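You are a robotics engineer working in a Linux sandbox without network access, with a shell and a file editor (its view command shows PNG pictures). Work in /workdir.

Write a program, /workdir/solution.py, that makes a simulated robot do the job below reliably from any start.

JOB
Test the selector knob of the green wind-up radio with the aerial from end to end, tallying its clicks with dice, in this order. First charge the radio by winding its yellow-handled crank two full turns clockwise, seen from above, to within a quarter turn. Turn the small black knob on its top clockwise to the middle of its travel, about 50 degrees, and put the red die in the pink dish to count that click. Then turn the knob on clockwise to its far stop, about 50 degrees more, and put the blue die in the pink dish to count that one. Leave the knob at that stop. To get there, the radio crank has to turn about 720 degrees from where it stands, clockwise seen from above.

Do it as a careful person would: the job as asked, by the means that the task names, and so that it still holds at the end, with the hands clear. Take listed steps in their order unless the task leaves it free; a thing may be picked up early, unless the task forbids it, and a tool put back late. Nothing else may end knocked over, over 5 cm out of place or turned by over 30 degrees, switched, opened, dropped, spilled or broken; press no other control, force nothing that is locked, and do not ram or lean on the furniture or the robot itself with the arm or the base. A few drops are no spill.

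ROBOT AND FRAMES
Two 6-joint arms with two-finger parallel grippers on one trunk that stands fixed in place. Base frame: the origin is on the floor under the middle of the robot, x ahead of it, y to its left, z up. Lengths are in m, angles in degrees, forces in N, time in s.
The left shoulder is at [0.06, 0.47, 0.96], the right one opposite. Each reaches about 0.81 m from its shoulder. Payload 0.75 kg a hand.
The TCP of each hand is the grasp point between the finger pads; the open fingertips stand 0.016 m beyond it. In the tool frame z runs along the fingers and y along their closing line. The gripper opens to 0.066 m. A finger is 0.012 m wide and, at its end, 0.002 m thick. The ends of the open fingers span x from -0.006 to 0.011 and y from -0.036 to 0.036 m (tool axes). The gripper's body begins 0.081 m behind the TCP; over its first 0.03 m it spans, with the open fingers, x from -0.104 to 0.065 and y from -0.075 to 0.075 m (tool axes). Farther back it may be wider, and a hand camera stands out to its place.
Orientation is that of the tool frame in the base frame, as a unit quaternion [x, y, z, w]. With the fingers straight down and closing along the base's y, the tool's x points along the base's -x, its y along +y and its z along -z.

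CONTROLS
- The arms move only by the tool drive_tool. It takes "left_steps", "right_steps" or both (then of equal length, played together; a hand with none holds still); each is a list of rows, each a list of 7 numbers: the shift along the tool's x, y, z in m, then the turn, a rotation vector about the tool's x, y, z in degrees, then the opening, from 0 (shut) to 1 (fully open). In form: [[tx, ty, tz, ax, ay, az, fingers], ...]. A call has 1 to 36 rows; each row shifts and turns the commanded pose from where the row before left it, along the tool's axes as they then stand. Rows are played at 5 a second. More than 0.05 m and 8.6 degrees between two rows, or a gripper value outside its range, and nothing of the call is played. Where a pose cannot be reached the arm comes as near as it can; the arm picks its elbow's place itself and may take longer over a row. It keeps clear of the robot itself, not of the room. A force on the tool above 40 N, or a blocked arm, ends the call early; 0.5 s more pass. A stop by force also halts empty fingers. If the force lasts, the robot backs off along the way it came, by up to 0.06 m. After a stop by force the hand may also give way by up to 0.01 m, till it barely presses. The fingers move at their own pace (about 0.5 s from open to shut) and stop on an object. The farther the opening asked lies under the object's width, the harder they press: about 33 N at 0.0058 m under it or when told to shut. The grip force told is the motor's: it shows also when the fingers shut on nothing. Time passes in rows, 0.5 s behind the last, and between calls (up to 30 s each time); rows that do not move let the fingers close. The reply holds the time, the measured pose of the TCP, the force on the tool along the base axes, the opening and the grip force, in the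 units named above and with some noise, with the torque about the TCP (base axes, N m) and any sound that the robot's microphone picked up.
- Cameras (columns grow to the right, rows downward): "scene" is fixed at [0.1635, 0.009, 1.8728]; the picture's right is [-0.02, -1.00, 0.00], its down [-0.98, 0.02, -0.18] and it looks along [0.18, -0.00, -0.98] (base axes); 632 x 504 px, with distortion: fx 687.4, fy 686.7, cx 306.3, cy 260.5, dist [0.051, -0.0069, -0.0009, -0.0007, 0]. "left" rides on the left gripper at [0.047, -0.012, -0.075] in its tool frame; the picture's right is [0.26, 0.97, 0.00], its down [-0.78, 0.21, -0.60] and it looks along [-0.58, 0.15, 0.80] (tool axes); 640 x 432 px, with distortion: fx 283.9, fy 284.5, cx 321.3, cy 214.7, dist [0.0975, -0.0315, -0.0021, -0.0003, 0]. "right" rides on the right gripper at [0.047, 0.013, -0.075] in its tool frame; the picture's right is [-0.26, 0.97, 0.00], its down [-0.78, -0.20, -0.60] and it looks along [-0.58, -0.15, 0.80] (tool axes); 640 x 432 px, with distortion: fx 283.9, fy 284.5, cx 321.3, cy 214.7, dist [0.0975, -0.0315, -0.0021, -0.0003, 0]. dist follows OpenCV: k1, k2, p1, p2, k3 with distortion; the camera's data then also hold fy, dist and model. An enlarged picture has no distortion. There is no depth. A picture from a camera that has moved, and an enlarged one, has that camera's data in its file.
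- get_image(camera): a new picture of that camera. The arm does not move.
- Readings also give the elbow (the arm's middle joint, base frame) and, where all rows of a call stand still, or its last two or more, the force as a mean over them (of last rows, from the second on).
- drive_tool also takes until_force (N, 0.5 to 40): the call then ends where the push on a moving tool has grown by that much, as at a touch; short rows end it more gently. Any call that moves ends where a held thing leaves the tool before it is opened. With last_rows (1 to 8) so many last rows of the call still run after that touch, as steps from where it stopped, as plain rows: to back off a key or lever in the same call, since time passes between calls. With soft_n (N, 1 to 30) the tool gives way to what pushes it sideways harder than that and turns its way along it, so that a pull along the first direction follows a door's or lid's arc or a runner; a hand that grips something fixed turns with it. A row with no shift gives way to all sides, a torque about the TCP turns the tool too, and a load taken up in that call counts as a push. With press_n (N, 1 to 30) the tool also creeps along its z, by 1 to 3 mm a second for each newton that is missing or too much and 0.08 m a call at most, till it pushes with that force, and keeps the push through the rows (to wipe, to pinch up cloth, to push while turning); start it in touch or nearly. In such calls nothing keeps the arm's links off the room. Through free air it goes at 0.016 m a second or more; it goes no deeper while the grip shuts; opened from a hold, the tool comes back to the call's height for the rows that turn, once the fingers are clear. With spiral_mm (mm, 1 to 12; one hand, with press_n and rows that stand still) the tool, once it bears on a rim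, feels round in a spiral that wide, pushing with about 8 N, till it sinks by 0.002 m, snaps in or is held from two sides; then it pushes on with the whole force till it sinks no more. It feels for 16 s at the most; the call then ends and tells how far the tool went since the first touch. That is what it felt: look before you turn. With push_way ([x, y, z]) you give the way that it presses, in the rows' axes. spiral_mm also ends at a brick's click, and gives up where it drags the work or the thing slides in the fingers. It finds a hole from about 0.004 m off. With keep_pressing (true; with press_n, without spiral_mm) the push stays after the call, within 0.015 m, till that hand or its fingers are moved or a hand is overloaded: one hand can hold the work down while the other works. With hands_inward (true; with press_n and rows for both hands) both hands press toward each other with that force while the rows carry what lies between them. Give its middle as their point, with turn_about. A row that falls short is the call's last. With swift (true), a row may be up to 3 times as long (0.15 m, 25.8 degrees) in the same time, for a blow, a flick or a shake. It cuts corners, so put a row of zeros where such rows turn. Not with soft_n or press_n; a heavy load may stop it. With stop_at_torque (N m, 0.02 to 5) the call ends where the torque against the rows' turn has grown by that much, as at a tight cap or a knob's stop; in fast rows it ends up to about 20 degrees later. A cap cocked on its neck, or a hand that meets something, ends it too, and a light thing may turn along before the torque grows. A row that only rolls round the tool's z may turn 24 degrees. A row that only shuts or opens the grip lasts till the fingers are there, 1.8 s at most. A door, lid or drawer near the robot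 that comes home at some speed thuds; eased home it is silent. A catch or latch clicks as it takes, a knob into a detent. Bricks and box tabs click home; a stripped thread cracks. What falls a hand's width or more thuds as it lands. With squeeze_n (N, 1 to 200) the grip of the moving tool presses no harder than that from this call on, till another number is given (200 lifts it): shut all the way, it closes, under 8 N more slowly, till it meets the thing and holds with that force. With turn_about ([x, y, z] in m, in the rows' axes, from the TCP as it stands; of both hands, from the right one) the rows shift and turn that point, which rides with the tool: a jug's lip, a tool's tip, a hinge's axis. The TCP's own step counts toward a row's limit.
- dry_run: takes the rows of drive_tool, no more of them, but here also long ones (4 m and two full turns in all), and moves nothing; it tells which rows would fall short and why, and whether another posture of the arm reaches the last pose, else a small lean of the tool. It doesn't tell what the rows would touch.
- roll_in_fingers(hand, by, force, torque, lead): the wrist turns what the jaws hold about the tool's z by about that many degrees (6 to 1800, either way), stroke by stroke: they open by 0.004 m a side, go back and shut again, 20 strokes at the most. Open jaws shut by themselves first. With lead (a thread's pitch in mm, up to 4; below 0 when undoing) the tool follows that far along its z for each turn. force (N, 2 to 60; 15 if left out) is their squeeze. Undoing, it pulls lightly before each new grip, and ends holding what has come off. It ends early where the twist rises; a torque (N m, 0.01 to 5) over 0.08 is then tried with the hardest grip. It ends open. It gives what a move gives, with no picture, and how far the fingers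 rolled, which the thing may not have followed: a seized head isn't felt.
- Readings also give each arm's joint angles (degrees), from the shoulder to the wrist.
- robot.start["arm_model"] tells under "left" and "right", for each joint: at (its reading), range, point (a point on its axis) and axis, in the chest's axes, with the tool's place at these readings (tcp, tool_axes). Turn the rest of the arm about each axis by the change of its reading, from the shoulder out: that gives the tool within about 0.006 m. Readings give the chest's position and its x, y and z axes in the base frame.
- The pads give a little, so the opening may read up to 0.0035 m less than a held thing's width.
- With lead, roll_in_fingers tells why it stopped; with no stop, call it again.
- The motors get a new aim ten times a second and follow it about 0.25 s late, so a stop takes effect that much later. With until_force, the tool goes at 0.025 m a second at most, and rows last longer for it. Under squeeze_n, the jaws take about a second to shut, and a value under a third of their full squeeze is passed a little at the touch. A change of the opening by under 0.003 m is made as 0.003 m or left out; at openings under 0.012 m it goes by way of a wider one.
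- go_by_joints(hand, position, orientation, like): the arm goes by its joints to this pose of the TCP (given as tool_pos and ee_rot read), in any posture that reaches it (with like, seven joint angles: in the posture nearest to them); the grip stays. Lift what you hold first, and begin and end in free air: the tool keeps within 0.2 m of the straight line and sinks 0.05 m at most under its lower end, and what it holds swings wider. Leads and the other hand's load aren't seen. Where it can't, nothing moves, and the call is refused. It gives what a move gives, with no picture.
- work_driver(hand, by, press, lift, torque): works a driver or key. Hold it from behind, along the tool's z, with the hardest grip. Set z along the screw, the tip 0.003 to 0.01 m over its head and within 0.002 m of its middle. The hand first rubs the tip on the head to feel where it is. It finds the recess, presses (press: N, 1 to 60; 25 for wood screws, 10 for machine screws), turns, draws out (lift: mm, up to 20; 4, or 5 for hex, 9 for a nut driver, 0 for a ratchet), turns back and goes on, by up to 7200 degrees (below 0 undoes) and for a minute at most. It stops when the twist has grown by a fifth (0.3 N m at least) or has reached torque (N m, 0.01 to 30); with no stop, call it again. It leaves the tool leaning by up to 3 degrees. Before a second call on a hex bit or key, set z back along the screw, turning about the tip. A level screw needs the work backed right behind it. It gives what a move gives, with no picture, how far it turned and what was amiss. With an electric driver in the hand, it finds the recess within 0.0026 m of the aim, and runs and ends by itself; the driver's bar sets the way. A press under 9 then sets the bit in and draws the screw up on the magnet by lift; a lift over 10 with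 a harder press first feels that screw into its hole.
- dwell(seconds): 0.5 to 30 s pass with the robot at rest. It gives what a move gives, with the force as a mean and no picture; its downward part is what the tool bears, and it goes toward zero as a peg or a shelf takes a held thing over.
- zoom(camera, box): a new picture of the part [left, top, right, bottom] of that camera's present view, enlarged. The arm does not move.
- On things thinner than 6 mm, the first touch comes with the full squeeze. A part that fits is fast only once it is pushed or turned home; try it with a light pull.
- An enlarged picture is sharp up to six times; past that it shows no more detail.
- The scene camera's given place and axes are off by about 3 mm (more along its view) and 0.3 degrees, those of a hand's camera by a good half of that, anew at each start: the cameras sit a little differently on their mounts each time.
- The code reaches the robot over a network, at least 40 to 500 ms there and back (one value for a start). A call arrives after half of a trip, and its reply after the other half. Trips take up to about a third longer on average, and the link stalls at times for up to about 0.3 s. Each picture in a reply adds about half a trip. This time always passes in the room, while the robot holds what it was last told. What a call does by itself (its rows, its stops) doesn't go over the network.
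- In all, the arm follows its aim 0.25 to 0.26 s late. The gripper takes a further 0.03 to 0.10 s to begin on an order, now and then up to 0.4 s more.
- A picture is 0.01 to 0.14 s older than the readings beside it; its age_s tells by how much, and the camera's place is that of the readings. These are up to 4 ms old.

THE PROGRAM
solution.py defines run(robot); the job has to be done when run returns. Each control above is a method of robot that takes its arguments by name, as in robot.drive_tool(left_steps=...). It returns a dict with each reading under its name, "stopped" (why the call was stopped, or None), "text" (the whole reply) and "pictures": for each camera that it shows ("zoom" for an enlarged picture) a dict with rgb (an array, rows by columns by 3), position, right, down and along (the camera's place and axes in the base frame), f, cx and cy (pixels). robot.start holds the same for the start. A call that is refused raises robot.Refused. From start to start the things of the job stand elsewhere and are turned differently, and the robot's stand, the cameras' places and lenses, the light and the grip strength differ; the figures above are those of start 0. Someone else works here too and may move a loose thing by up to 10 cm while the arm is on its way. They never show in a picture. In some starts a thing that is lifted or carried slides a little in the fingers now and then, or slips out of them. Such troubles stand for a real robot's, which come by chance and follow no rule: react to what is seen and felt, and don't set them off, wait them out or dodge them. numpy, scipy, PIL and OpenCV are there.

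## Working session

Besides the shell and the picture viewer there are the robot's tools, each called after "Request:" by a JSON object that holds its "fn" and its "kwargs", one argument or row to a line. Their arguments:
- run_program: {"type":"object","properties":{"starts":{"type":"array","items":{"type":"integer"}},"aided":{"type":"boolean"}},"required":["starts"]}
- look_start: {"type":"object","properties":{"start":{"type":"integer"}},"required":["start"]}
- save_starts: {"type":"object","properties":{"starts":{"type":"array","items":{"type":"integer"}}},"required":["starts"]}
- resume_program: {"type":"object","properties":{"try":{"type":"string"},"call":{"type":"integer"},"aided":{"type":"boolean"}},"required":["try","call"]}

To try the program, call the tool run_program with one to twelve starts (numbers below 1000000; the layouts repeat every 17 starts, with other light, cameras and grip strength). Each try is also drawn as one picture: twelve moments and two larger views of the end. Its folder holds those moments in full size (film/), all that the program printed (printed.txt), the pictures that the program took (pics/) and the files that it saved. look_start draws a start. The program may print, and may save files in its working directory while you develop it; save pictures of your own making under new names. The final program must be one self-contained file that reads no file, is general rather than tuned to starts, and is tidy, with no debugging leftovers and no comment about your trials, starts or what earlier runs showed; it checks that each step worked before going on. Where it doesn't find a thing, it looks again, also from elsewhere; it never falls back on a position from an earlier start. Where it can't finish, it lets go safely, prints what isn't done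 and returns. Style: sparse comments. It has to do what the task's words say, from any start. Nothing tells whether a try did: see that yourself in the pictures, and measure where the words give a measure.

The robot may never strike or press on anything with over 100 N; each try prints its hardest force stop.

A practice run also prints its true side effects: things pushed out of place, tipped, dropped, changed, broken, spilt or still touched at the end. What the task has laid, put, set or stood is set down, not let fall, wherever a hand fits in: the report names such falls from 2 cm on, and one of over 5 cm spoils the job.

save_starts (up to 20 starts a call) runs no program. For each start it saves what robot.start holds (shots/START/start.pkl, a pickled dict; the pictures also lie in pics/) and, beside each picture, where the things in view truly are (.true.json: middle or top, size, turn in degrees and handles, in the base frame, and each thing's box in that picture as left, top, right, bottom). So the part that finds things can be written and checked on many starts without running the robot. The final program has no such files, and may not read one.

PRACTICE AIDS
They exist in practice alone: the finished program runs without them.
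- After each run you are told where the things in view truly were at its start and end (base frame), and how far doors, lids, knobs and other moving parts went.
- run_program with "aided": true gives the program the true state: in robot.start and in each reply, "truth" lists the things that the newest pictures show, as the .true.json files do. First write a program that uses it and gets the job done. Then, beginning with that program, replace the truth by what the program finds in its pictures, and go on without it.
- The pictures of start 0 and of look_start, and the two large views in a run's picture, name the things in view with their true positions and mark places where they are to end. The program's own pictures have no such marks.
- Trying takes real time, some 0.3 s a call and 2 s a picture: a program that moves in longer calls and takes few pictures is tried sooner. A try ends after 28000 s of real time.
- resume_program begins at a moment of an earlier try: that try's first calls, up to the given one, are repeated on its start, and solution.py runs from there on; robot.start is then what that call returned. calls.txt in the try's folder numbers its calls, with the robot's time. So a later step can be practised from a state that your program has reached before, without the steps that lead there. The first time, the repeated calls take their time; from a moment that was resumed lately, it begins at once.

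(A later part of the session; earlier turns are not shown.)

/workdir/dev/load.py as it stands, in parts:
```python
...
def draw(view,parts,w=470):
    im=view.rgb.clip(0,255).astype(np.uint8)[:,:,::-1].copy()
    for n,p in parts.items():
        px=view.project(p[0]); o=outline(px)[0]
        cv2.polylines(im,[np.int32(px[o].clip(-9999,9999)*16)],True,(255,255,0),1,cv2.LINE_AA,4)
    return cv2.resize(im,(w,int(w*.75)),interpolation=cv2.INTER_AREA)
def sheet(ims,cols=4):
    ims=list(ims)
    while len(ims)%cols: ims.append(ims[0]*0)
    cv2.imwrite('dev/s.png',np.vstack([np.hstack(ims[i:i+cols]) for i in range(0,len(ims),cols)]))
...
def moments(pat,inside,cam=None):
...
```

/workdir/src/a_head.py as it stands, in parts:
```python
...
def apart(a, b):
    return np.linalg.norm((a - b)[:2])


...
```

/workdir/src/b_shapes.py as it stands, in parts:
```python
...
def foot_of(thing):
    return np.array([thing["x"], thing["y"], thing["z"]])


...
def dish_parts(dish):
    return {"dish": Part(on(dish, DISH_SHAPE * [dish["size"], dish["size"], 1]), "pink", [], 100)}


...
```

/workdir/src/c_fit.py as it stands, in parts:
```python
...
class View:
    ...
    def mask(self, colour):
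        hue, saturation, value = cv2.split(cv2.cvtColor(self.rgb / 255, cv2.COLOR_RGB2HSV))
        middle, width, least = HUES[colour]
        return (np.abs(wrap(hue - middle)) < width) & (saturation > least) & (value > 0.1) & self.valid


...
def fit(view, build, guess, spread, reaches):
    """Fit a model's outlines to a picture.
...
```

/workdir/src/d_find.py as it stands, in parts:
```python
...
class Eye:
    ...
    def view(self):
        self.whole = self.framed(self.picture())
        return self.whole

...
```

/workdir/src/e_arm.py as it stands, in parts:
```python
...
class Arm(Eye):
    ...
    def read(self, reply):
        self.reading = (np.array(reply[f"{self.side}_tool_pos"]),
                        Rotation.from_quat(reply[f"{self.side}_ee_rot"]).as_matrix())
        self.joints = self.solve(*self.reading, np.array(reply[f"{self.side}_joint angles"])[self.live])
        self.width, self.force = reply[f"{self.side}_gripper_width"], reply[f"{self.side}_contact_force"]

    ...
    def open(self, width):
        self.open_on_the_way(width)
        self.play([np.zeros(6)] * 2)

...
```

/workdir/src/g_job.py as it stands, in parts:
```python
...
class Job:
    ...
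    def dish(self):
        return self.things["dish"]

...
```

```bash
cd /workdir && cat src/f_plan.py; cat dev/build.sh dev/wrap.py dev/ed.py dev/load.py
```

```text
# ---------------------------------------------------------------- planning

# The gripper's rail, wrist, outrigger and camera as boxes in the tool frame.
HAND_BOXES = np.array([[[-0.032, -0.076, -0.112], [0.032, 0.076, -0.080]],
                       [[-0.035, -0.030, -0.230], [0.035, 0.030, -0.080]],
                       [[-0.112, -0.028, -0.150], [0.000, 0.028, -0.090]],
                       [[0.025, -0.030, -0.100], [0.066, 0.030, -0.068]]])
HAND_CORNERS = np.vstack([lattice(*box.T) for box in HAND_BOXES])
TRUNK_EDGE = lattice((0.125, 0.150, 0.175), np.arange(-0.5, 0.5, 0.015), (0.835,))
PAD = np.array([0.002, 0.0, FINGERTIP - 0.0035])
CAMERA, SIGHT = np.array([0.047, 0.0, -0.075]), np.array([-0.28, 0.0, 0.96])
TOE = np.array([0.0074, 0.0, FINGERTIP])
HOLD_OPENING, RELEASE_OPENING = 0.056, 0.027
CRANK_OPENINGS, KNOB_OPENINGS = (0.036, MAX_OPENING), (0.028, 0.04)
OVER_CRANK, CARRY = 0.042, DISH[2] + 0.013

Obstacles = namedtuple("Obstacles", "known clutter")


def square_ring(width, length, z, step=0.006):
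    xs, ys = (np.linspace(-size / 2, size / 2, int(size / step) + 2) for size in (width, length))
    return np.vstack([lattice(xs, ys[[0, -1]], (z,)), lattice(xs[[0, -1]], ys, (z,))])


def radio_points(radio, touching=None):
    """Points on the radio, without the part that is to be touched."""
    rings = ((0, 0.03), (0, 0.045), (0, 0.06), (0.016, BODY[2]), (0.045, BODY[2]), (0.075, BODY[2]))
    rings = rings[:2] if touching in ("top", "crank") else rings
    points = [square_ring(*BODY[:2] - inset, z, 0.008) for inset, z in rings]
    points.append(lattice(AERIAL[:1], AERIAL[1:2], np.arange(BODY[2], AERIAL[2] + 0.005, 0.005)))
    if touching != "crank":
        points.append(HANDLE_SHAPE[::3] + crank_end(radio["crank"]))
    if touching != "knob":
        points.append(BLADE_SHAPE[::4] @ yaw(radio["knob"]).T + KNOB)
        points.append(DISC_SHAPE[30::2] + KNOB)
    points = np.vstack(points)
    if touching == "knob":
        points = points[(points[:, 2] > BODY[2]) | (np.linalg.norm((points - KNOB)[:, :2], axis=1) > 0.035)]
    return on(radio, points)


def dish_points(dish):
    return on(dish, np.vstack([square_ring(DISH[0] - inset, DISH[1] - inset, z)
                               for inset, z in ((0, DISH[2] / 2), (0, DISH[2]), (0.008, DISH[2]))]))


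def die_points(die):
    return on(die, np.vstack([square_ring(DIE, DIE, z) for z in (DIE / 2, DIE)]))


def hand_points(pose, opening):
    boxes = [lattice(*(np.linspace(low, high, int((high - low) / 0.02) + 2) for low, high in box.T))
             for box in HAND_BOXES]
    fingers = [finger_section(z, opening, side) for z in np.linspace(-0.04, FINGERTIP, 8) for side in (-1, 1)]
    return np.vstack(boxes + fingers) @ pose[1].T + pose[0]


def clearance(pose, opening, points):
    """About how far the hand stays from these points."""
    local = (points - pose[0]) @ pose[1]
    local = local[np.abs(local[:, 1]) < 0.11].T
    x, y, z = np.abs(local[0]), np.abs(local[1]) - opening / 2, local[2]
    back = np.clip(FINGERTIP - z, 0, 0.055)
    gaps = [np.max([0.93 * (x - 0.007 - 0.4 * back), 0.9 * (y - 0.002 - 0.45 * back), -y,
                    z - FINGERTIP, -0.085 - z], axis=0)]
    gaps += [np.maximum(low[:, None] - local, local - high[:, None]).max(0) for low, high in HAND_BOXES]
    return np.min(gaps, initial=0.034)


def wrist_bend(arm, pose):
    """The angle between forearm and fingers; the wrist swings wildly where it is small."""
    way = backed(pose, arm.hand_length)[0] - arm.shoulder
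    droop = np.degrees(np.arccos(min(np.linalg.norm(way) / arm.span, 1)) - np.arctan2(way[2], np.hypot(*way[:2])))
    forearm = (yaw(heading(way)) @ turn([0, droop, 0]))[:, 0]
    return np.degrees(np.arccos(np.clip(forearm @ pose[1][:, 2], -1, 1)))


def strain(arm, poses, opening, obstacles, wanted=0.015):
    """A cost for poses that stretch the arm, wind its wrist or come near things; infinite if they can't be."""
    reach = max(np.linalg.norm(backed(pose, arm.hand_length)[0] - arm.shoulder) for pose in poses)
    roll = max(abs(wrap(heading(pose[1][:, 1]) - 90 - arm.azimuth_to(pose[0]))) for pose in poses)
    if reach > arm.span - 0.012 or roll > 130:
        return np.inf
    gap = min((HAND_CORNERS @ axes[2]).min() + position[2] - TABLE - 0.008 for position, axes in poses)
    gap = min(gap, *(clearance(pose, opening, obstacles.known) for pose in poses))
    if gap < 0.001:
        return np.inf
    clutter = np.clip(1 - min(clearance(pose, opening, obstacles.clutter) for pose in poses) / 0.02, 0, 1.3)
    bend = min(wrist_bend(arm, pose) for pose in poses)
    return ((max(reach - arm.span + 0.06, 0) / 0.025) ** 2 + (roll / 90) ** 2 + (max(22 - bend, 0) / 10) ** 2
            + 10 * max(1 - gap / wanted, 0) ** 2 + 4 * clutter ** 2)


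def ranked(plans):
    """The feasible ones of (cost, ...) tuples, the cheapest first."""
    return sorted((plan for plan in plans if np.isfinite(plan[0])), key=lambda plan: plan[0])


def cheapest(plans, what):
    plans = ranked(plans)
    if not plans:
        raise Failure(f"there is no clear way to {what}")
    return plans[0][1:]


def least_cost(plans):
    return min((plan[0] for plan in plans), default=np.inf)


def holding(point, axes):
    """The pose that has this point between the fingertips."""
    return point - axes @ PAD, axes


def looking_at(point, axes, distance):
    """The pose whose camera sees this point from that far, clear of the fingers."""
    return point - axes @ (CAMERA + distance * SIGHT), axes


def way_in(pose):
    return [backed(pose, distance) for distance in (0, 0.015, 0.035, 0.06, 0.09, 0.13, 0.18)]


def pressing(radio, spot, azimuth, pitch):
    axes = tool_axes(radio["yaw"] + azimuth, pitch)
    return on(radio, spot) - axes @ TOE, axes


def hold_plans(arm, radio, obstacles):
    """Ways to press both fingertips on the flat of the radio's top, astride the knob."""
    for x, y, pitch, swing in itertools.product((-0.016, -0.01), (0.044, 0.052, 0.058), (43, 50, 57),
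                                                (-25, -15, -5, 5)):
        spot = np.array([x, y, BODY[2]])
        azimuth = arm.azimuth_to(on(radio, spot)) + swing - radio["yaw"]
        tips = spot + np.outer((-0.5, 0.5), yaw(azimuth)[:, 1]) * HOLD_OPENING
        margin = (BODY[:2] / 2 - np.abs(tips[:, :2])).min()
        if margin > 0.011:
            pose = pressing(radio, spot, azimuth, pitch)
            cost = strain(arm, [pose] + way_in(raised(pose, 0.012)), HOLD_OPENING, obstacles)
            yield cost + 3 * max(1 - (margin - 0.011) / 0.008, 0) ** 2 + (swing / 40) ** 2 + 30 * y, spot, azimuth, pitch


def at_crank(radio, angle, side, pitch, lean):
    """The pose on the middle of the crank's bar: across it for sides 0 and 2, on its ends for 1 and 3."""
    axes = tool_axes(radio["yaw"] + angle + 90 * side, pitch, lean)
    middle = (crank_end(angle) + PIVOT * [1, 1, 0]) / 2 + BAR_HEIGHT * UP
    return holding(on(radio, middle) + 0.0035 * axes[:, 2], axes)


def stroke_plans(arm, radio, obstacles, coming_from=None):
    """Ways to turn the hand with the crank about its axis, the longer the better."""
    facing = arm.azimuth_to(on(radio, PIVOT))
    grips = [(side, 0) for side in range(4)] + [(0, -9), (2, -9)]
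    for (side, lean), pitch, end in itertools.product(grips, (22, 29, 36), range(-50, 1, 10)):
        sweep = (radio["yaw"] + radio["crank"] + 90 * side - facing - end) % 360
        if 15 < sweep < 125:
            poses = [at_crank(radio, radio["crank"] - a, side, pitch, lean) for a in np.linspace(0, sweep, 5)]
            high = [raised(pose, OVER_CRANK) for pose in (poses[0], poses[-1])]
            high += line(coming_from, high[0])[2::3] if coming_from else []
            cost = strain(arm, poses + high, CRANK_OPENINGS[side % 2], obstacles)
            cost += ((pitch - 20) / 20) ** 2 + (lean / 9) ** 2 + ((end + 35) / 30) ** 2
            yield cost + 30 / sweep, sweep, side, pitch, lean


def at_knob(radio, angle, side, pitch, lean):
    """The pose across the knob's blade for side 0, on its ends for 1 and -1."""
    height = 0.012 + 0.004 * np.sin(np.radians(pitch))
    return holding(on(radio, KNOB + height * UP), tool_axes(radio["yaw"] + angle + 90 * side, pitch, lean))


def knob_plans(arm, radio, end, obstacles):
    for side, pitch, lean in itertools.product((0, 1, -1), range(10, 51, 8), (-8, -4, 0, 4, 8)):
        poses = [at_knob(radio, angle, side, pitch, lean) for angle in np.linspace(radio["knob"], end, 5)]
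        poses += way_in(poses[0])[2:] + way_in(poses[-1])[2:]
        cost = strain(arm, poses, KNOB_OPENINGS[side % 2], obstacles)
        yield cost + (lean / 8) ** 2 + ((pitch - 15) / 25) ** 2 + abs(side), arm, side, pitch, lean


def at_die(die, azimuth, pitch):
    """The pose on the pair of faces that lies nearest to that azimuth."""
    return holding(on(die, DIE / 2 * UP), tool_axes(azimuth + wrap(die["yaw"] - azimuth, 90), pitch))


def pick_plans(arm, die, obstacles):
    for side, pitch, opening in itertools.product(range(4), range(0, 41, 8), (0.04, 0.03)):
        azimuth = die["yaw"] + 90 * side
        pose = at_die(die, azimuth, pitch)
        cost = strain(arm, way_in(pose) + [raised(pose, CARRY)], opening, obstacles, 0.012)
        yield cost + ((pitch - 16) / 30) ** 2 + 40 * (0.04 - opening), arm, azimuth, pitch, opening


def in_dish(dish, spot, azimuth, pitch):
    return holding(on(dish, spot + (DISH_FLOOR + DIE / 2) * UP), tool_axes(azimuth, pitch))


def place_plans(arm, dish, held_pitch, obstacles, taken):
    """Ways to set a die, taken at that pitch, on a free spot of the dish's floor."""
    for spot in lattice((-0.02, 0, 0.02), (-0.02, 0, 0.02), (0,)):
        room = min((np.linalg.norm((on(dish, spot) - foot_of(die))[:2]) for die in taken), default=np.inf)
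        if room < 0.027:
            continue
        # The first die leaves the middle free for the second.
        liking = 3 * max(1 - (room - 0.027) / 0.015, 0) + (0 if taken else 1.5 - 50 * np.linalg.norm(spot))
        for swing, tilt in itertools.product((-40, -20, 0, 20, 40), (0, 10, 20)):
            azimuth = arm.azimuth_to(foot_of(dish)) + swing
            pose = in_dish(dish, spot, azimuth, held_pitch + tilt)
            poses = [pose, raised(pose, 0.02), raised(pose, CARRY), backed(raised(pose, CARRY), 0.06)]
            cost = strain(arm, poses, RELEASE_OPENING, obstacles, 0.012)
            yield cost + liking + (tilt / 10) ** 2 + (swing / 60) ** 2, spot, azimuth, held_pitch + tilt


def carry_plans(arm, start, end, obstacles):
    """Low ways from one pose to another, straight or bent round what stands between."""
    for dx, dy in itertools.product((0, -0.05, -0.1, -0.15), (0, -0.06, 0.06)):
        middle = (start[0] + end[0]) / 2 + (dx, dy, 0), turn(turn_of(end[1] @ start[1].T) / 2) @ start[1]
        poses = path(start, middle, end, step=0.015)
        load = min(np.linalg.norm(obstacles.known - pose[0] - pose[1] @ PAD, axis=1).min() for pose in poses)
        cost = strain(arm, poses, DIE, obstacles, 0.02) + 10 * max(1 - load / 0.025, 0) ** 2
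        yield cost + 8 * np.hypot(dx, dy), middle
cd /workdir; cat src/*.py dev/wrap.py > solution.py; python3 -c "import solution"


def _fmt(v):
        if 'yaw' in v and 'x' in v: return '(' + ' '.join(f'{v[k]*1000:.0f}' for k in 'xyz') + ' ' + ' '.join(f'{k[0]}{v[k]:.1f}' for k in ('yaw', 'crank', 'knob') if k in v) + ')'
        return '{' + ' '.join(f'{str(k)[:2]}:{_fmt(x)}' for k, x in v.items()) + '}'
    if isinstance(v, (np.ndarray, list, tuple)): return '[' + ' '.join(f'{x:.1f}' if isinstance(x, float) else _fmt(x) for x in v) + ']'
    if isinstance(v, float): return f'{v:.2f}' if abs(v) < 1.01 else f'{v:.1f}'
    return str(v)
_notes = []
def note(*a): _notes.append(f'#{len(_log)-1} ' + ' '.join(_fmt(x) for x in a))
_log = [None]
class _Rec:
    def __init__(s, robot): s.r = robot; s.start = robot.start; s.Refused = robot.Refused; _log[0] = ('start', {}, robot.start)
    def __getattr__(s, n):
        def f(**k):
            r = getattr(s.r, n)(**k); _log.append((n, k, r))
            T = {t['name']: t for t in r.get('truth', [])} if n == 'drive_tool' else {}
            if 'radio crank' in T and 'wind-up radio mode dial' in T:
                c, d = T['radio crank'], T['wind-up radio mode dial']; v = np.array(d['pivot']) - c['pivot']
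                now = np.array([c['pivot'][0]*1000, c['pivot'][1]*1000, heading(v) - 98.33, c['now'], d['now']])
                if np.abs(now - _last.get('r', 0)).max() > 1.5: _last['r'] = now; note('TRUE', now)
            extra = [l for l in r['text'].split('\n') if any(w in l.lower() for w in ('sound', 'heard', 'click', 'thud', 'micro'))]
            if extra: note('SOUND', extra)
            return r
        return f
_last = {}
_run = run
def run(robot):
    import pickle
    try: _run(_Rec(robot))
    except Exception as e:
        import traceback; note('CRASH', traceback.format_exc()); print('CRASH', repr(e)[:200])
    finally:
        pickle.dump(_log, open('log.pkl', 'wb')); open('notes.txt', 'w').write('\n'.join(_notes) + '\n')
def sub(f,a,b,n=1):
    s=open(f).read(); assert s.count(a)>=1,(f,a); open(f,'w').write(s.replace(a,b) if n==0 else s.replace(a,b,n))
def between(f,a,b,new):
    s=open(f).read(); i=s.index(a); j=s.index(b,i); open(f,'w').write(s[:i]+new+s[j:])
A,B,C,D,E_,F,G=['/workdir/src/'+n for n in('a_head.py','b_shapes.py','c_fit.py','d_find.py','e_arm.py','f_plan.py','g_job.py')]
import pickle,sys,json,glob,time
def note(*a): NOTES.append(a)
NOTES=[]
exec(''.join(open(f).read() for f in sorted(glob.glob('src/*.py'))))
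np.set_printoptions(precision=4, suppress=True, linewidth=160)
def draw(view,parts,w=470):
    im=view.rgb.clip(0,255).astype(np.uint8)[:,:,::-1].copy()
    for n,p in parts.items():
        px=view.project(p[0]); o=outline(px)[0]
        cv2.polylines(im,[np.int32(px[o].clip(-9999,9999)*16)],True,(255,255,0),1,cv2.LINE_AA,4)
    return cv2.resize(im,(w,int(w*.75)),interpolation=cv2.INTER_AREA)
def sheet(ims,cols=4):
    ims=list(ims)
    while len(ims)%cols: ims.append(ims[0]*0)
    cv2.imwrite('dev/s.png',np.vstack([np.hstack(ims[i:i+cols]) for i in range(0,len(ims),cols)]))
class Fake:
    def __init__(s,p): s.p=p; s.n=0
    def get_image(s,camera): return {'pictures':{camera:s.p}}
    def zoom(s,camera,box):
        s.n+=1; v=View(s.p); k=v.size[0]/(box[2]-box[0]); K=np.vstack([np.c_[np.diag(v.focal),v.centre],[0,0,1]])
        N=np.array([[v.focal[0]*k,0,(v.centre[0]-box[0])*k],[0,v.focal[0]*k,(v.centre[1]-box[1])*k],[0,0,1]])
        m=cv2.initUndistortRectifyMap(K,s.p['dist'],None,N,tuple(v.size),cv2.CV_32FC1)
        q={a:s.p[a] for a in('position','right','down','along')}; q.update(f=N[0,0],cx=N[0,2],cy=N[1,2],rgb=cv2.remap(s.p['rgb'],*m,cv2.INTER_CUBIC))
        return {'pictures':{'zoom':q}}
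class Comp(Fake):
    """Zooms pieced together from the real ones taken after the same picture."""
    def __init__(s,L,i,cam):
        super().__init__(L[i][2]['pictures'][cam]); s.z=[]; s.start=L[0][2]; s.reply=L[i][2]
        while i+1<len(L) and L[i+1][0]=='zoom': i+=1; s.z.append(L[i][2]['pictures']['zoom'])
        s.z.sort(key=lambda z:z['f'])
    def zoom(s,camera,box):
        q=super().zoom(camera,box)['pictures']['zoom']
        KA=lambda p:np.array([[p['f'],0,p['cx']],[0,p['f'],p['cy']],[0,0,1]])@np.array([p[k] for k in('right','down','along')])
        for z in s.z:
            H=KA(q)@np.linalg.inv(KA(z)); size=q['rgb'].shape[1::-1]
            src=z['rgb'] if z['f']<1.3*q['f'] else cv2.GaussianBlur(z['rgb'],(0,0),.4*z['f']/q['f'])
            w=cv2.warpPerspective(src,H,size,flags=cv2.INTER_CUBIC); m=cv2.warpPerspective(np.ones(src.shape[:2],np.uint8),H,size,flags=cv2.INTER_NEAREST)
            m=cv2.erode(m,np.ones((5,5),np.uint8))>0; q['rgb'][m]=w[m]
        return {'pictures':{'zoom':q}}
def cases(pat='020',cams=('scene',),first=99):
    for d in sorted(glob.glob(f'runs/{pat}_*')):
        L=pickle.load(open(d+'/log.pkl','rb')); k=0
        T0=json.load(open(f"shots/{int(d.split('start')[1])%17}/pics/000_scene.true.json"))['things']
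        for i,l in enumerate(L):
            if l[0]=='get_image' and l[1]['camera'] in cams and k<first:
                k+=1; cam=l[1]['camera']; F=Comp(L,i,cam)
                if cam=='scene': eye=Eye(F,cam)
                else:
                    eye=Arm(F,cam); eye.read([x[2] for x in L[:i] if f'{cam}_tool_pos' in x[2]][-1]); eye.opening=0
                eye.view()
                yield f"{d[5:8]}/{d.split('start')[1]}#{i}{cam[0]}",eye,(l[2].get('truth') or T0),T0
def moments(pat,inside,cam=None):
    for d in sorted(glob.glob(f'runs/{pat}_*/grab.pkl')):
        for m in pickle.load(open(d,'rb')):
            names=[n for n,_ in m['stack']]
            if inside in names and (m['cam']=='scene')==(cam=='scene'):
                F=Comp(m['L'],1,m['cam']); job=Job(F); job.__dict__.update(m['state'][0])
                for a,s in zip(job.arms,m['state'][1]): a.__dict__.update(s)
                eye=job.scene if m['cam']=='scene' else getattr(job,m['cam'])
                yield f"{m['run'].replace('_start','/')}#{m['n']}",job,eye,dict(m['stack']),m['L'][1][2].get('truth')
```

```bash
cd /workdir && cat src/g_job.py
```

```text
# ---------------------------------------------------------------- the job

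WINDING = 720.0
HOLD_FORCE, CRANK_WEIGHT = 20.0, 6.0
SEARCH_POINTS = [(0.42, 0.10), (0.48, -0.10), (0.28, 0.08), (0.55, 0.10), (0.32, -0.12), (0.38, 0.27), (0.52, -0.26),
                 (0.36, -0.30), (0.55, 0.30)]


def lies_in(dish, foot):
    return np.abs((foot - foot_of(dish)) @ yaw(dish["yaw"]))[:2].max() < DISH[0] / 2 - 0.003


class Job:
    def __init__(self, robot):
        self.robot = robot
        self.scene = Eye(robot, "scene")
        self.left, self.right = self.arms = [Arm(robot, side) for side in ("left", "right")]
        self.things, self.clutter = {}, np.zeros((0, 3))
        self.crank, self.wound, self.knob = None, 0.0, KNOB_OFF
        # Where dice have been put and where they are seen to lie, in relation to the dish's middle.
        self.put, self.counted = {}, {}
        # Things that a hand's camera did not find where the scene camera showed them.
        self.doubted = set()

    @property
    def radio(self):
        return self.things["radio"]

    @property
    def dish(self):
        return self.things["dish"]

    # Finding

    def park(self, but=None):
        for arm in self.arms:
            if arm is not but:
                arm.park()

    def survey(self, *needed):
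        self.park()
        view = self.scene.view()
        self.things = {name: find(self.scene) for name, find in FINDERS.items() if name not in self.counted}
        note("survey", self.things)
        for name in needed:
            if name in self.doubted or not self.things[name]:
                self.things[name] = self.search(name)
        for thing in filter(None, self.things.values()):
            thing["z"] = TABLE
        self.radio["knob"] = self.knob
        self.clutter = find_clutter(view, [self.points(name) for name, thing in self.things.items() if thing])

    def look_down(self, point, distance):
        """Take a picture of this point with the nearer hand, and return its arm."""
        arm = self.left if point[1] > 0 else self.right
        self.park(but=arm)
        arm.open_on_the_way(MAX_OPENING)
        arm.travel(looking_at(point, tool_axes(arm.azimuth_to(point), 18), distance))
        arm.view()
        return arm

    def search(self, name):
        """Look over the table with the hands' cameras, and once more straight at what they find."""
        self.doubted.discard(name)
        seen = [foot_of(self.things[name])[:2]] if self.things[name] else []
        for x, y in seen + SEARCH_POINTS:
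            thing = thing_at((x, y, TABLE))
            for _ in range(2):
                thing = thing and FINDERS[name](self.look_down(foot_of(thing) + 0.03 * UP, 0.33))
                note("search", name, thing)
            if thing:
                self.park()
                return thing
        raise Failure(f"the {name}{' die' if name in DICE else ''} is not in sight")

    def points(self, name, touching=None):
        thing = self.things[name]
        return radio_points(thing, touching) if name == "radio" else (
            dish_points(thing) if name == "dish" else die_points(thing))

    def dice_in_dish(self):
        return [thing_at(foot_of(self.dish) + place, yaw=0.0) for place in self.counted.values()] if self.dish else []

    def obstacles(self, touching=None, also=()):
        points = [self.points(name, touching) for name, thing in self.things.items() if thing and name != touching]
        points += [die_points(die) for die in self.dice_in_dish()]
        return Obstacles(np.vstack([TRUNK_EDGE, *points, *also]), self.clutter)

    def accept_radio(self, arm, radio, offsets, seen):
        if not seen or np.abs(offsets / OFFSET_SPREAD).max() > 3.5:
            arm.calibrated = False
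            self.doubted.add("radio")
            raise Failure("the radio is not seen where it was")
        self.things["radio"], arm.offsets, arm.calibrated = radio, offsets, True

    def look_at_radio(self, arm, azimuth, point=0.06 * UP):
        """A view of the whole radio, which also calibrates the arm."""
        arm.open_on_the_way(MAX_OPENING)
        arm.travel(looking_at(on(self.radio, point), tool_axes(azimuth, 33), 0.28))
        view = arm.view()
        spread = dict(x=0.003, y=0.003, z=0.002, yaw=1.5, crank=4, knob=4)
        fits = [arm.align(view, radio_parts, self.radio, spread, (0.02, 0.012, 0.007, 0.004, 0.002),
                          3 if arm.calibrated else 1, (waist, 0, 0, 0, wrist, 0))
                for waist, wrist in itertools.product(*(((0,), (0,)) if arm.calibrated else ((0, -2, 2), (0, -4, 4))))]
        radio, support, offsets = max(fits, key=lambda f: 2 * f[1]["body"] + f[1]["handle"] + f[1]["blade"])
        note("look", arm.side, support, offsets, radio)
        self.accept_radio(arm, radio, offsets, support["body"] > 0.5 and max(support["handle"], support["disc"]) > 0.5)

    def sight_radio(self, arm, part):
        """A near view, which sets the hand right against that part."""
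        view, radio = arm.view(), self.radio
        spread = dict(x=0.003, y=0.003, z=0.001, yaw=2, **(dict(crank=10) if part == "handle" else dict(knob=2)))
        for _ in range(2):
            radio, support, offsets = arm.align(view, radio_parts, radio, spread, (0.012, 0.007, 0.004, 0.002), 4)
            if support[part] > 0.55:
                break
            radio = dict(self.radio, crank=crank_angle(view, self.radio) or self.radio["crank"])
        note("sight", arm.side, support, offsets, radio)
        self.accept_radio(arm, radio, offsets, support[part] > 0.55)

    def approach(self, arm, goal, part):
        """Go in along the fingers to goal(), a pose on the radio, looking on the way."""
        arm.move(backed(goal(), 0.1), backed(goal(), 0.03))
        self.sight_radio(arm, part)
        arm.settle(backed(goal(), 0.02), 0.004, 2)
        arm.settle(goal(), 0.002, 2)

    # Winding

    def still_to_wind(self):
        if self.crank is not None:
            self.wound += wrap(self.crank - self.radio["crank"])
        self.crank = self.radio["crank"]
        return WINDING - self.wound

    def plan_hold(self):
        plans = []
        for cost, *hold in ranked(hold_plans(self.left, self.radio, self.obstacles("top")))[:24:3]:
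            obstacles = self.obstacles("crank", [hand_points(pressing(self.radio, *hold), HOLD_OPENING)])
            strokes = [least_cost(stroke_plans(self.right, dict(self.radio, crank=a), obstacles))
                       for a in (0, 90, 150)]
            plans.append((cost + max(strokes), *hold))
        return cheapest(plans, "hold the radio")

    def hold_radio(self):
        arm, (spot, azimuth, pitch) = self.left, self.plan_hold()
        note("hold", spot * 1000, azimuth, pitch)

        def above(height=0.01):
            return raised(pressing(self.radio, spot, azimuth, pitch), height)

        self.look_at_radio(arm, self.radio["yaw"] + azimuth)
        arm.open_on_the_way(HOLD_OPENING)
        self.approach(arm, above, "blade")
        self.sight_radio(arm, "blade")
        arm.settle(above(0.002), 0.002, 3)
        for share in (0.35, 0.7, 1.0):
            arm.exert(-share * HOLD_FORCE * UP)
            note("press", (arm.pose[0] - above(0)[0]) * 1000, arm.force)
            if arm.off(above(0)) > 0.014:
                raise Failure("the fingers slid on the radio's top")
        if arm.force[2] < 0.7 * HOLD_FORCE:
            raise Failure("the radio is not held down")

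    def stroke(self, sweep, side, pitch, lean):
        """Twist the crank by its bar, which does not shove the radio as a push on the handle does."""
        arm, opening, width = self.right, CRANK_OPENINGS[side % 2], (BAR_WIDTH, BAR_LENGTH)[side % 2]

        def at(turned=0.0):
            return at_crank(self.radio, self.radio["crank"] - turned, side, pitch, lean)

        arm.open_on_the_way(opening)
        arm.move(raised(at(), OVER_CRANK))
        self.sight_radio(arm, "handle")
        arm.settle(raised(at(), OVER_CRANK - 0.005), 0.006, 2)
        arm.move(raised(at(), 0.01), step=0.015)
        arm.settle(at(), 0.002, 3)
        arm.grip(40, width - 0.004, width + 0.008, "the crank")
        poses = [at(turned) for turned in np.linspace(0, sweep, int(sweep / 6) + 2)]
        arm.follow(poses, [-min(i / 3, 1) * CRANK_WEIGHT * UP for i in range(1, len(poses) + 1)])
        note("stroke", sweep, side, pitch, lean, (arm.pose[0] - poses[-1][0]) * 1000, arm.width * 1000, arm.force, arm.aim[5] - arm.joints[5])
        self.things["radio"] = dict(self.radio, crank=self.radio["crank"] - sweep + 4)
        arm.relax()
        arm.open(opening)
        arm.move(raised(arm.pose, OVER_CRANK), step=0.015)
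        self.sight_radio(arm, "handle")

    def wind(self):
        self.survey("radio")
        if self.still_to_wind() < 25:
            return
        self.hold_radio()
        arm, held_at = self.right, self.radio
        self.look_at_radio(arm, arm.azimuth_to(foot_of(self.radio)) + 15)
        for _ in range(20):
            rest = self.still_to_wind()
            if rest < 15:
                note("wound", self.wound)
                return self.let_go()
            if apart(foot_of(self.radio), foot_of(held_at)) > 0.02 or abs(self.radio["yaw"] - held_at["yaw"]) > 10:
                raise Failure("the radio slid from under the hand that holds it")
            obstacles = self.obstacles("crank", [hand_points(self.left.pose, HOLD_OPENING)])
            sweep, *grip = cheapest(stroke_plans(arm, self.radio, obstacles, arm.pose), "the crank")
            self.stroke(min(sweep, rest + 4), *grip)
        raise Failure("the crank does not follow the hand")

    # The knob

    def read_knob(self, arm):
        self.look_at_radio(arm, arm.azimuth_to(on(self.radio, KNOB)), KNOB * [0.7, 0.7, 1.1])
        view = arm.closeup(on(self.radio, KNOB + 0.01 * UP), 0.03)
        radio, _ = fit(view, radio_parts, self.radio, dict(x=0.002, y=0.002, z=0.001), (0.003, 0.002))
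        radio, support = fit(view, radio_parts, dict(radio, knob=knob_angle(view, radio)),
                             dict(x=0.001, y=0.001, z=0.001, knob=8), (0.002, 0.0015, 0.001))
        note("knob", support, radio["knob"])
        if support["blade"] < 0.55:
            raise Failure("the knob cannot be made out")
        self.things["radio"], self.knob = radio, radio["knob"]
        return self.knob

    def twist_knob(self, arm, end):
        _, side, pitch, lean = cheapest(knob_plans(arm, self.radio, end, self.obstacles("knob")), "the knob")
        opening = KNOB_OPENINGS[side % 2]

        def at(angle=None):
            return at_knob(self.radio, self.radio["knob"] if angle is None else angle, side, pitch, lean)

        arm.open_on_the_way(opening)
        self.approach(arm, at, "blade")
        self.sight_radio(arm, "blade")
        arm.settle(at(), 0.0018)
        arm.grip(20, BLADE[1] / 2, BLADE[0] + 0.005, "the knob")
        note("twist", arm.side, side, pitch, lean, arm.width * 1000)
        angles = np.linspace(self.radio["knob"], end, int(abs(self.radio["knob"] - end) / 3) + 3)[1:]
        for part in np.array_split(angles, 2):
            arm.follow([at(a) for a in part], [-2 * UP] * len(part))
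            note("   ", (arm.pose[0] - at(part[-1])[0]) * 1000, arm.width * 1000)
        arm.relax()
        arm.open(opening)
        self.knob = self.radio["knob"] = max(end, KNOB_OFF - 2 * CLICK)
        arm.move(backed(arm.pose, 0.04), step=0.01)

    def turn_knob(self, clicks):
        """To the middle with one click; with two, until it has been pressed against its stop."""
        self.survey("radio")
        target, to_stop = KNOB_OFF - clicks * CLICK, clicks == 2
        obstacles = self.obstacles("knob")
        arm = cheapest((p for a in self.arms for p in knob_plans(a, self.radio, target - 5, obstacles)), "the knob")[0]
        for twists in range(4):
            miss = self.read_knob(arm) - target
            if abs(miss) < 6 and (twists or not to_stop):
                return
            self.twist_knob(arm, target - (8 if to_stop else 2 * np.sign(miss)))
        raise Failure("the knob does not follow the hand")

    # The dice

    def plan_pick(self, colour):
        obstacles, plans = self.obstacles(colour), []
        for arm in self.arms:
            picks = ranked(pick_plans(arm, self.things[colour], obstacles))
            places = {pitch: least_cost(place_plans(arm, self.dish, pitch, obstacles, self.dice_in_dish()))
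                      for pitch in {pick[3] for pick in picks}}
            plans += [(pick[0] + places[pick[3]], *pick[1:]) for pick in picks]
        return cheapest(plans, f"take the {colour} die to the dish")

    def sight_die(self, arm, colour, within):
        expected = foot_of(self.things[colour])
        feet = sorted(die_patches(arm.view(), colour), key=lambda foot: apart(foot, expected))
        for foot in [foot for foot in feet if apart(foot, expected) < within][:1] + [expected]:
            die, support = fit_die(arm, foot, colour)
            note("die", (foot_of(die) - expected) * 1000, wrap(die["yaw"] - self.things[colour]["yaw"], 90), support)
            if support:
                self.things[colour] = die
                return
        self.doubted.add(colour)
        raise Failure(f"the {colour} die is not seen where it was")

    def pick(self, arm, colour, azimuth, pitch, opening):
        def grasp():
            return at_die(self.things[colour], azimuth, pitch)

        arm.open_on_the_way(opening)
        arm.travel(backed(grasp(), 0.085))
        self.sight_die(arm, colour, 0.025)
        arm.move(backed(grasp(), 0.05), backed(grasp(), 0.025))
        self.sight_die(arm, colour, 0.015)
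        arm.settle(backed(grasp(), 0.02), 0.003, 2)
        arm.settle(grasp(), 0.0015)
        arm.grip(20, 0.013, 0.021, f"the {colour} die")
        note("grip", (arm.pose[0] - grasp()[0]) * 1000, arm.width * 1000)
        position, axes = arm.pose
        arm.held = (on(self.things[colour], 1.15 * DIE_SHAPE) - position) @ axes

    def carry(self, arm, *poses):
        arm.move(*poses, step=0.015)
        if arm.width < 0.012:
            raise Failure("the die slipped out")

    def sight_dish(self, arm):
        """Set the dish's place right from above it. Tells whether it was where expected."""
        dish, support = fit(arm.whole, dish_parts, self.dish, dict(x=0.008, y=0.008, z=0.003, yaw=4),
                            (0.02, 0.014, 0.008, 0.004, 0.002))
        note("dish", (foot_of(dish) - foot_of(self.dish)) * 1000, dish["yaw"] - self.dish["yaw"], support)
        if support["dish"] < 0.5:
            self.scene.view()
            self.things["dish"] = find_dish(self.scene) or find_dish(arm) or self.dish
            return False
        self.things["dish"] = dish
        return True

    def deliver(self, arm, colour, held_pitch):
        self.carry(arm, raised(arm.pose, CARRY))
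        for _ in range(3):
            obstacles = self.obstacles(colour)
            spot, azimuth, pitch = cheapest(place_plans(arm, self.dish, held_pitch, obstacles, self.dice_in_dish()),
                                            "the dish")
            over = raised(in_dish(self.dish, spot, azimuth, pitch), CARRY)
            self.carry(arm, *cheapest(carry_plans(arm, arm.pose, over, obstacles), "the dish"), over)
            arm.view()
            if self.sight_dish(arm):
                break
        else:
            self.doubted.add("dish")
            raise Failure("the dish is not seen where it was")
        down = in_dish(self.dish, spot, azimuth, pitch)
        note("place", spot * 1000, azimuth, pitch, arm.width * 1000)
        self.carry(arm, raised(down, CARRY - 0.005), raised(down, 0.01))
        arm.follow(line(arm.pose, raised(down, -0.002), 0.004), itertools.repeat(-1.5 * UP))
        note("down", (arm.pose[0] - down[0]) * 1000, arm.width * 1000)
        arm.relax()
        arm.open(RELEASE_OPENING)
        self.put[colour] = yaw(self.dish["yaw"]) @ spot
        arm.move(raised(down, CARRY), backed(raised(down, CARRY), 0.07), step=0.012)

    def note_in_dish(self, colour, foot):
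        """Where a die was put is known more exactly than where it is seen, if the two agree."""
        seen = (foot - foot_of(self.dish)) * [1, 1, 0]
        put = self.put.get(colour, seen)
        self.counted[colour] = (put if apart(put, seen) < 0.012 else seen) + DISH_FLOOR * UP

    def check_dish(self):
        arm = self.look_down(foot_of(self.dish), 0.27)
        if not self.sight_dish(arm):
            raise Failure("the dish is not seen where it was")
        self.counted = {}
        for colour in DICE:
            for foot in die_patches(arm.whole, colour, self.dish["z"] + DISH_FLOOR):
                if lies_in(self.dish, foot) and fit_die(arm, foot, colour)[1]:
                    note("seen", colour, (foot - foot_of(self.dish)) * 1000)
                    self.note_in_dish(colour, foot)
                    break
        note("counted", {c: p * 1000 for c, p in self.counted.items()})

    def count(self, colour):
        if colour in self.put and colour not in self.counted:
            self.survey("radio", "dish")
            self.check_dish()
        if colour in self.counted:
            return
        self.survey("radio", "dish", *(die for die in DICE if die not in self.counted))
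        if lies_in(self.dish, foot_of(self.things[colour])):
            return self.note_in_dish(colour, foot_of(self.things[colour]))
        arm, azimuth, pitch, opening = self.plan_pick(colour)
        note("pick", arm.side, wrap(azimuth), pitch, opening)
        self.pick(arm, colour, azimuth, pitch, opening)
        taken_at = arm.pose
        try:
            self.deliver(arm, colour, pitch)
        except Failure:
            if arm.held is not None and arm.width > 0.012:
                arm.move(raised(arm.pose, max(taken_at[0][2] + CARRY - arm.pose[0][2], 0)),
                         raised(taken_at, CARRY), taken_at, step=0.015)
            raise
        self.check_dish()
        if colour not in self.counted:
            raise Failure(f"the {colour} die is not seen in the dish")

    # Ending a step

    def let_go(self):
        for arm in reversed(self.arms):
            if arm.pose[0][2] < CRUISE - 0.1:
                arm.relax()
                if arm.opening == 0:
                    arm.open(arm.width + 0.016)
                arm.move(raised(arm.pose, OVER_CRANK), step=0.012)
            arm.park()

    def attempt(self, step, *arguments, tries=5):
        """Each step looks at how things stand and does what is left, so it can be begun again."""
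        for left in reversed(range(tries)):
            try:
                return step(*arguments)
            except (Failure, self.robot.Refused) as failure:
                note("FAILURE", str(failure))
                for arm in self.arms:
                    arm.aim_known = False
                for _ in range(3):
                    with suppress(Failure, self.robot.Refused):
                        self.let_go()
                        break
                if not left:
                    raise Failure(failure) from failure


def run(robot):
    job = Job(robot)
    steps = [("wind the crank two turns", job.wind),
             ("turn the knob to the middle", job.turn_knob, 1),
             ("put the red die in the dish", job.count, "red"),
             ("turn the knob to its far stop", job.turn_knob, 2),
             ("put the blue die in the dish", job.count, "blue"),
             ("see that the red die is still in the dish", job.count, "red"),
             ("take the hands clear", job.park)]
    for number, (_, step, *arguments) in enumerate(steps):
        try:
            job.attempt(step, *arguments)
        except Failure as failure:
            print(f"Stopped, as {failure}. Not done: " + "; ".join(name for name, *_ in steps[number:]) + ".")
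            return
    print("Done.")
```

```bash
cd /workdir && export OMP_NUM_THREADS=1 OPENBLAS_NUM_THREADS=1 && cat > dev/t1.py <<'E'
exec(open('dev/load.py').read())
for name,job,eye,stack,truth in moments('021','deliver'):
    if 'find_dish' in stack: continue
    eye.view()
    sp=dict(x=0.008, y=0.008, z=0.003, yaw=4); R=(0.02, 0.014, 0.008, 0.004, 0.002)
    out=[]
    for dx,dy in ((0,0),(.01,0),(-.01,0),(0,.01),(0,-.01)):
        g=dict(job.dish,x=job.dish['x']+dx,y=job.dish['y']+dy)
        d,s=fit(eye.whole,dish_parts,g,sp,R)
        out.append('(%.0f %.0f %.0f|%.2f)'%(*((foot_of(d)-foot_of(job.dish))*1000),s['dish']))
    # far off guess
    far=[]
    for dx,dy in ((.04,0),(-.04,0),(0,.04),(0,-.04),(.07,.07),(-.07,.05)):
        g=dict(job.dish,x=job.dish['x']+dx,y=job.dish['y']+dy)
        d,s=fit(eye.whole,dish_parts,g,sp,R)
        far.append('%.0f|%.2f'%(apart(foot_of(d),foot_of(job.dish))*1000,s['dish']))
    print(name,' '.join(out),' FAR ',' '.join(far))
E
time python3 dev/t1.py
```

```text
021/19#185 (-9 -8 -1|0.90) (-8 -8 -1|0.93) (-13 -3 -1|0.83) (-14 -2 -1|0.80) (-9 -8 -1|0.93)  FAR  40|0.01 28|0.53 40|0.00 23|0.66 86|0.40 86|0.00
021/19#238 (-11 -6 -2|0.40) (-9 -6 -3|0.40) (-11 -6 -2|0.33) (-11 -6 -2|0.40) (-11 -6 -2|0.33)  FAR  40|0.00 19|0.13 24|0.17 12|0.37 86|0.29 86|0.00
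021/19#242 (-11 -5 -2|0.37) (-10 -6 -3|0.43) (-11 -6 -1|0.37) (-11 -5 -1|0.37) (-11 -6 -2|0.40)  FAR  35|0.03 18|0.17 27|0.23 12|0.40 86|0.29 86|0.00
021/19#246 (-11 -6 -2|0.40) (-10 -6 -3|0.40) (-12 -6 -1|0.37) (-12 -5 -1|0.33) (-11 -6 -2|0.40)  FAR  30|0.03 19|0.13 22|0.20 12|0.40 86|0.40 86|0.00
021/19#285 (4 6 -2|0.83) (4 6 -2|0.83) (4 6 -2|0.80) (4 6 -2|0.83) (4 6 -2|0.80)  FAR  12|0.73 22|0.17 8|0.83 62|0.03 105|0.31 86|0.00
021/20#211 (-0 0 1|0.77) (10 1 1|0.73) (-11 -1 1|0.67) (1 1 1|0.80) (-11 -1 1|0.73)  FAR  22|0.62 17|0.60 55|0.03 40|0.00 106|0.14 71|0.10
021/20#267 (1 0 0|0.97) (1 0 0|0.95) (1 0 0|0.97) (1 0 0|0.95) (1 0 0|0.95)  FAR  31|0.16 40|0.57 36|0.35 39|0.41 96|0.09 86|0.07
021/21#172 (-4 -6 -1|0.90) (-3 -6 -1|0.90) (-5 -3 -1|0.90) (-5 -3 -1|0.87) (-0 -10 -1|0.93)  FAR  40|0.00 23|0.77 40|0.00 33|0.91 86|0.07 86|0.00
021/21#227 (-6 -6 -1|0.97) (-6 -6 -1|0.97) (-6 -6 -1|0.97) (-6 -6 -1|0.97) (-6 -6 -1|0.99)  FAR  41|0.23 8|1.00 40|0.03 12|0.40 89|0.15 99|0.27
021/24#172 (-2 -0 -2|0.97) (-2 -0 -2|0.97) (-2 -0 -2|0.93) (-2 -0 -2|0.97) (-2 -0 -2|0.97)  FAR  32|0.79 3|0.93 40|0.00 21|0.33 97|0.18 86|0.00
021/24#231 (-3 -1 -2|0.89) (-3 -1 -2|0.85) (-3 -1 -2|0.92) (-3 -1 -2|0.90) (-3 -1 -2|0.85)  FAR  40|0.00 33|0.67 35|0.37 19|0.45 93|0.21 98|0.27
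021/28#168 (-1 -3 -2|0.87) (8 -6 -2|0.97) (-2 -2 -2|0.87) (-2 -2 -2|0.90) (-1 -3 -2|0.87)  FAR  33|0.60 37|0.50 40|0.00 59|0.07 92|0.02 86|0.00
021/28#223 (-2 -3 -2|0.93) (-2 -3 -2|0.93) (-2 -3 -2|0.94) (-2 -3 -2|0.93) (-2 -3 -2|0.93)  FAR  45|0.03 37|0.58 50|0.22 19|0.38 104|0.02 92|0.00
021/29#190 (2 -2 -1|0.90) (2 -2 -1|0.90) (2 -2 -1|0.90) (2 -2 -1|0.90) (2 -2 -1|0.90)  FAR  24|0.67 39|0.47 42|0.20 40|0.03 87|0.02 86|0.00
021/29#260 (2 -2 -1|0.98) (2 -2 -1|1.00) (2 -2 -1|1.00) (2 -2 -1|0.98) (2 -2 -1|1.00)  FAR  16|0.28 35|0.57 41|0.40 39|0.17 99|0.03 84|0.00
021/32#168 (0 -5 2|0.80) (10 -4 2|0.87) (-7 -5 2|0.70) (2 -5 2|0.77) (1 -5 2|0.77)  FAR  28|0.76 36|0.20 47|0.23 41|0.03 99|0.00 86|0.00
021/32#223 (4 -4 1|0.98) (4 -4 1|0.98) (4 -4 1|1.00) (4 -4 1|0.98) (4 -4 1|1.00)  FAR  6|0.97 40|0.53 48|0.30 55|0.29 99|0.00 90|0.17
021/33#169 (-4 5 -3|0.97) (10 6 -3|0.82) (-4 5 -3|0.97) (-4 5 -3|0.97) (-4 5 -3|0.97)  FAR  40|0.72 16|0.80 38|0.09 40|0.03 99|0.03 86|0.00
021/33#224 (-4 3 -3|0.86) (-4 3 -3|0.86) (-4 3 -3|0.83) (-4 3 -3|0.82) (-4 3 -3|0.88)  FAR  20|0.27 41|0.74 34|0.33 39|0.35 111|0.20 84|0.00
021/59#217 (-5 11 -4|0.97) (-5 11 -4|0.94) (-6 11 -4|1.00) (-5 11 -4|0.97) (-5 11 -4|0.90)  FAR  37|0.62 13|0.94 12|0.90 50|0.07 99|0.00 86|0.00
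021/59#314 (-6 8 -4|0.90) (-6 8 -4|0.91) (-6 8 -4|0.93) (-6 8 -3|0.93) (-6 8 -4|0.91)  FAR  19|0.28 36|0.68 45|0.34 54|0.04 102|0.13 85|0.00
021/61#166 (-3 -3 -1|0.87) (-3 -2 -1|0.83) (-3 -4 -1|0.90) (-4 1 -1|0.83) (-3 -9 -1|0.87)  FAR  40|0.00 40|0.03 40|0.73 21|0.78 99|0.00 86|0.00
021/61#222 (-5 -2 -1|1.00) (-5 -2 -1|1.00) (-5 -2 -1|0.98) (-5 -2 -1|0.98) (-5 -2 -1|1.00)  FAR  32|0.35 22|0.38 40|0.60 29|0.20 99|0.00 86|0.00
real	0m3.212s
user	0m2.475s
sys	0m0.394s
```

```bash
cd /workdir && export OMP_NUM_THREADS=1 OPENBLAS_NUM_THREADS=1 && cat > dev/t2.py <<'E'
exec(open('dev/load.py').read())
ims=[]
for name,job,eye,stack,truth in moments('021','deliver'):
    if 'find_dish' in stack: continue
    v=eye.view()
    im=draw(v,dish_parts(job.dish),400)
    m=cv2.resize(v.mask('pink').astype(np.uint8),im.shape[1::-1],interpolation=cv2.INTER_NEAREST)
    cs=cv2.findContours(m,cv2.RETR_LIST,cv2.CHAIN_APPROX_SIMPLE)[0]; cv2.drawContours(im,cs,-1,(0,255,0),1)
    cv2.putText(im,name,(5,15),0,.5,(0,0,0),1); ims.append(im)
sheet(ims[:2]+ims[4:22],4)
E
python3 dev/t2.py
```

```text
(no output)
```

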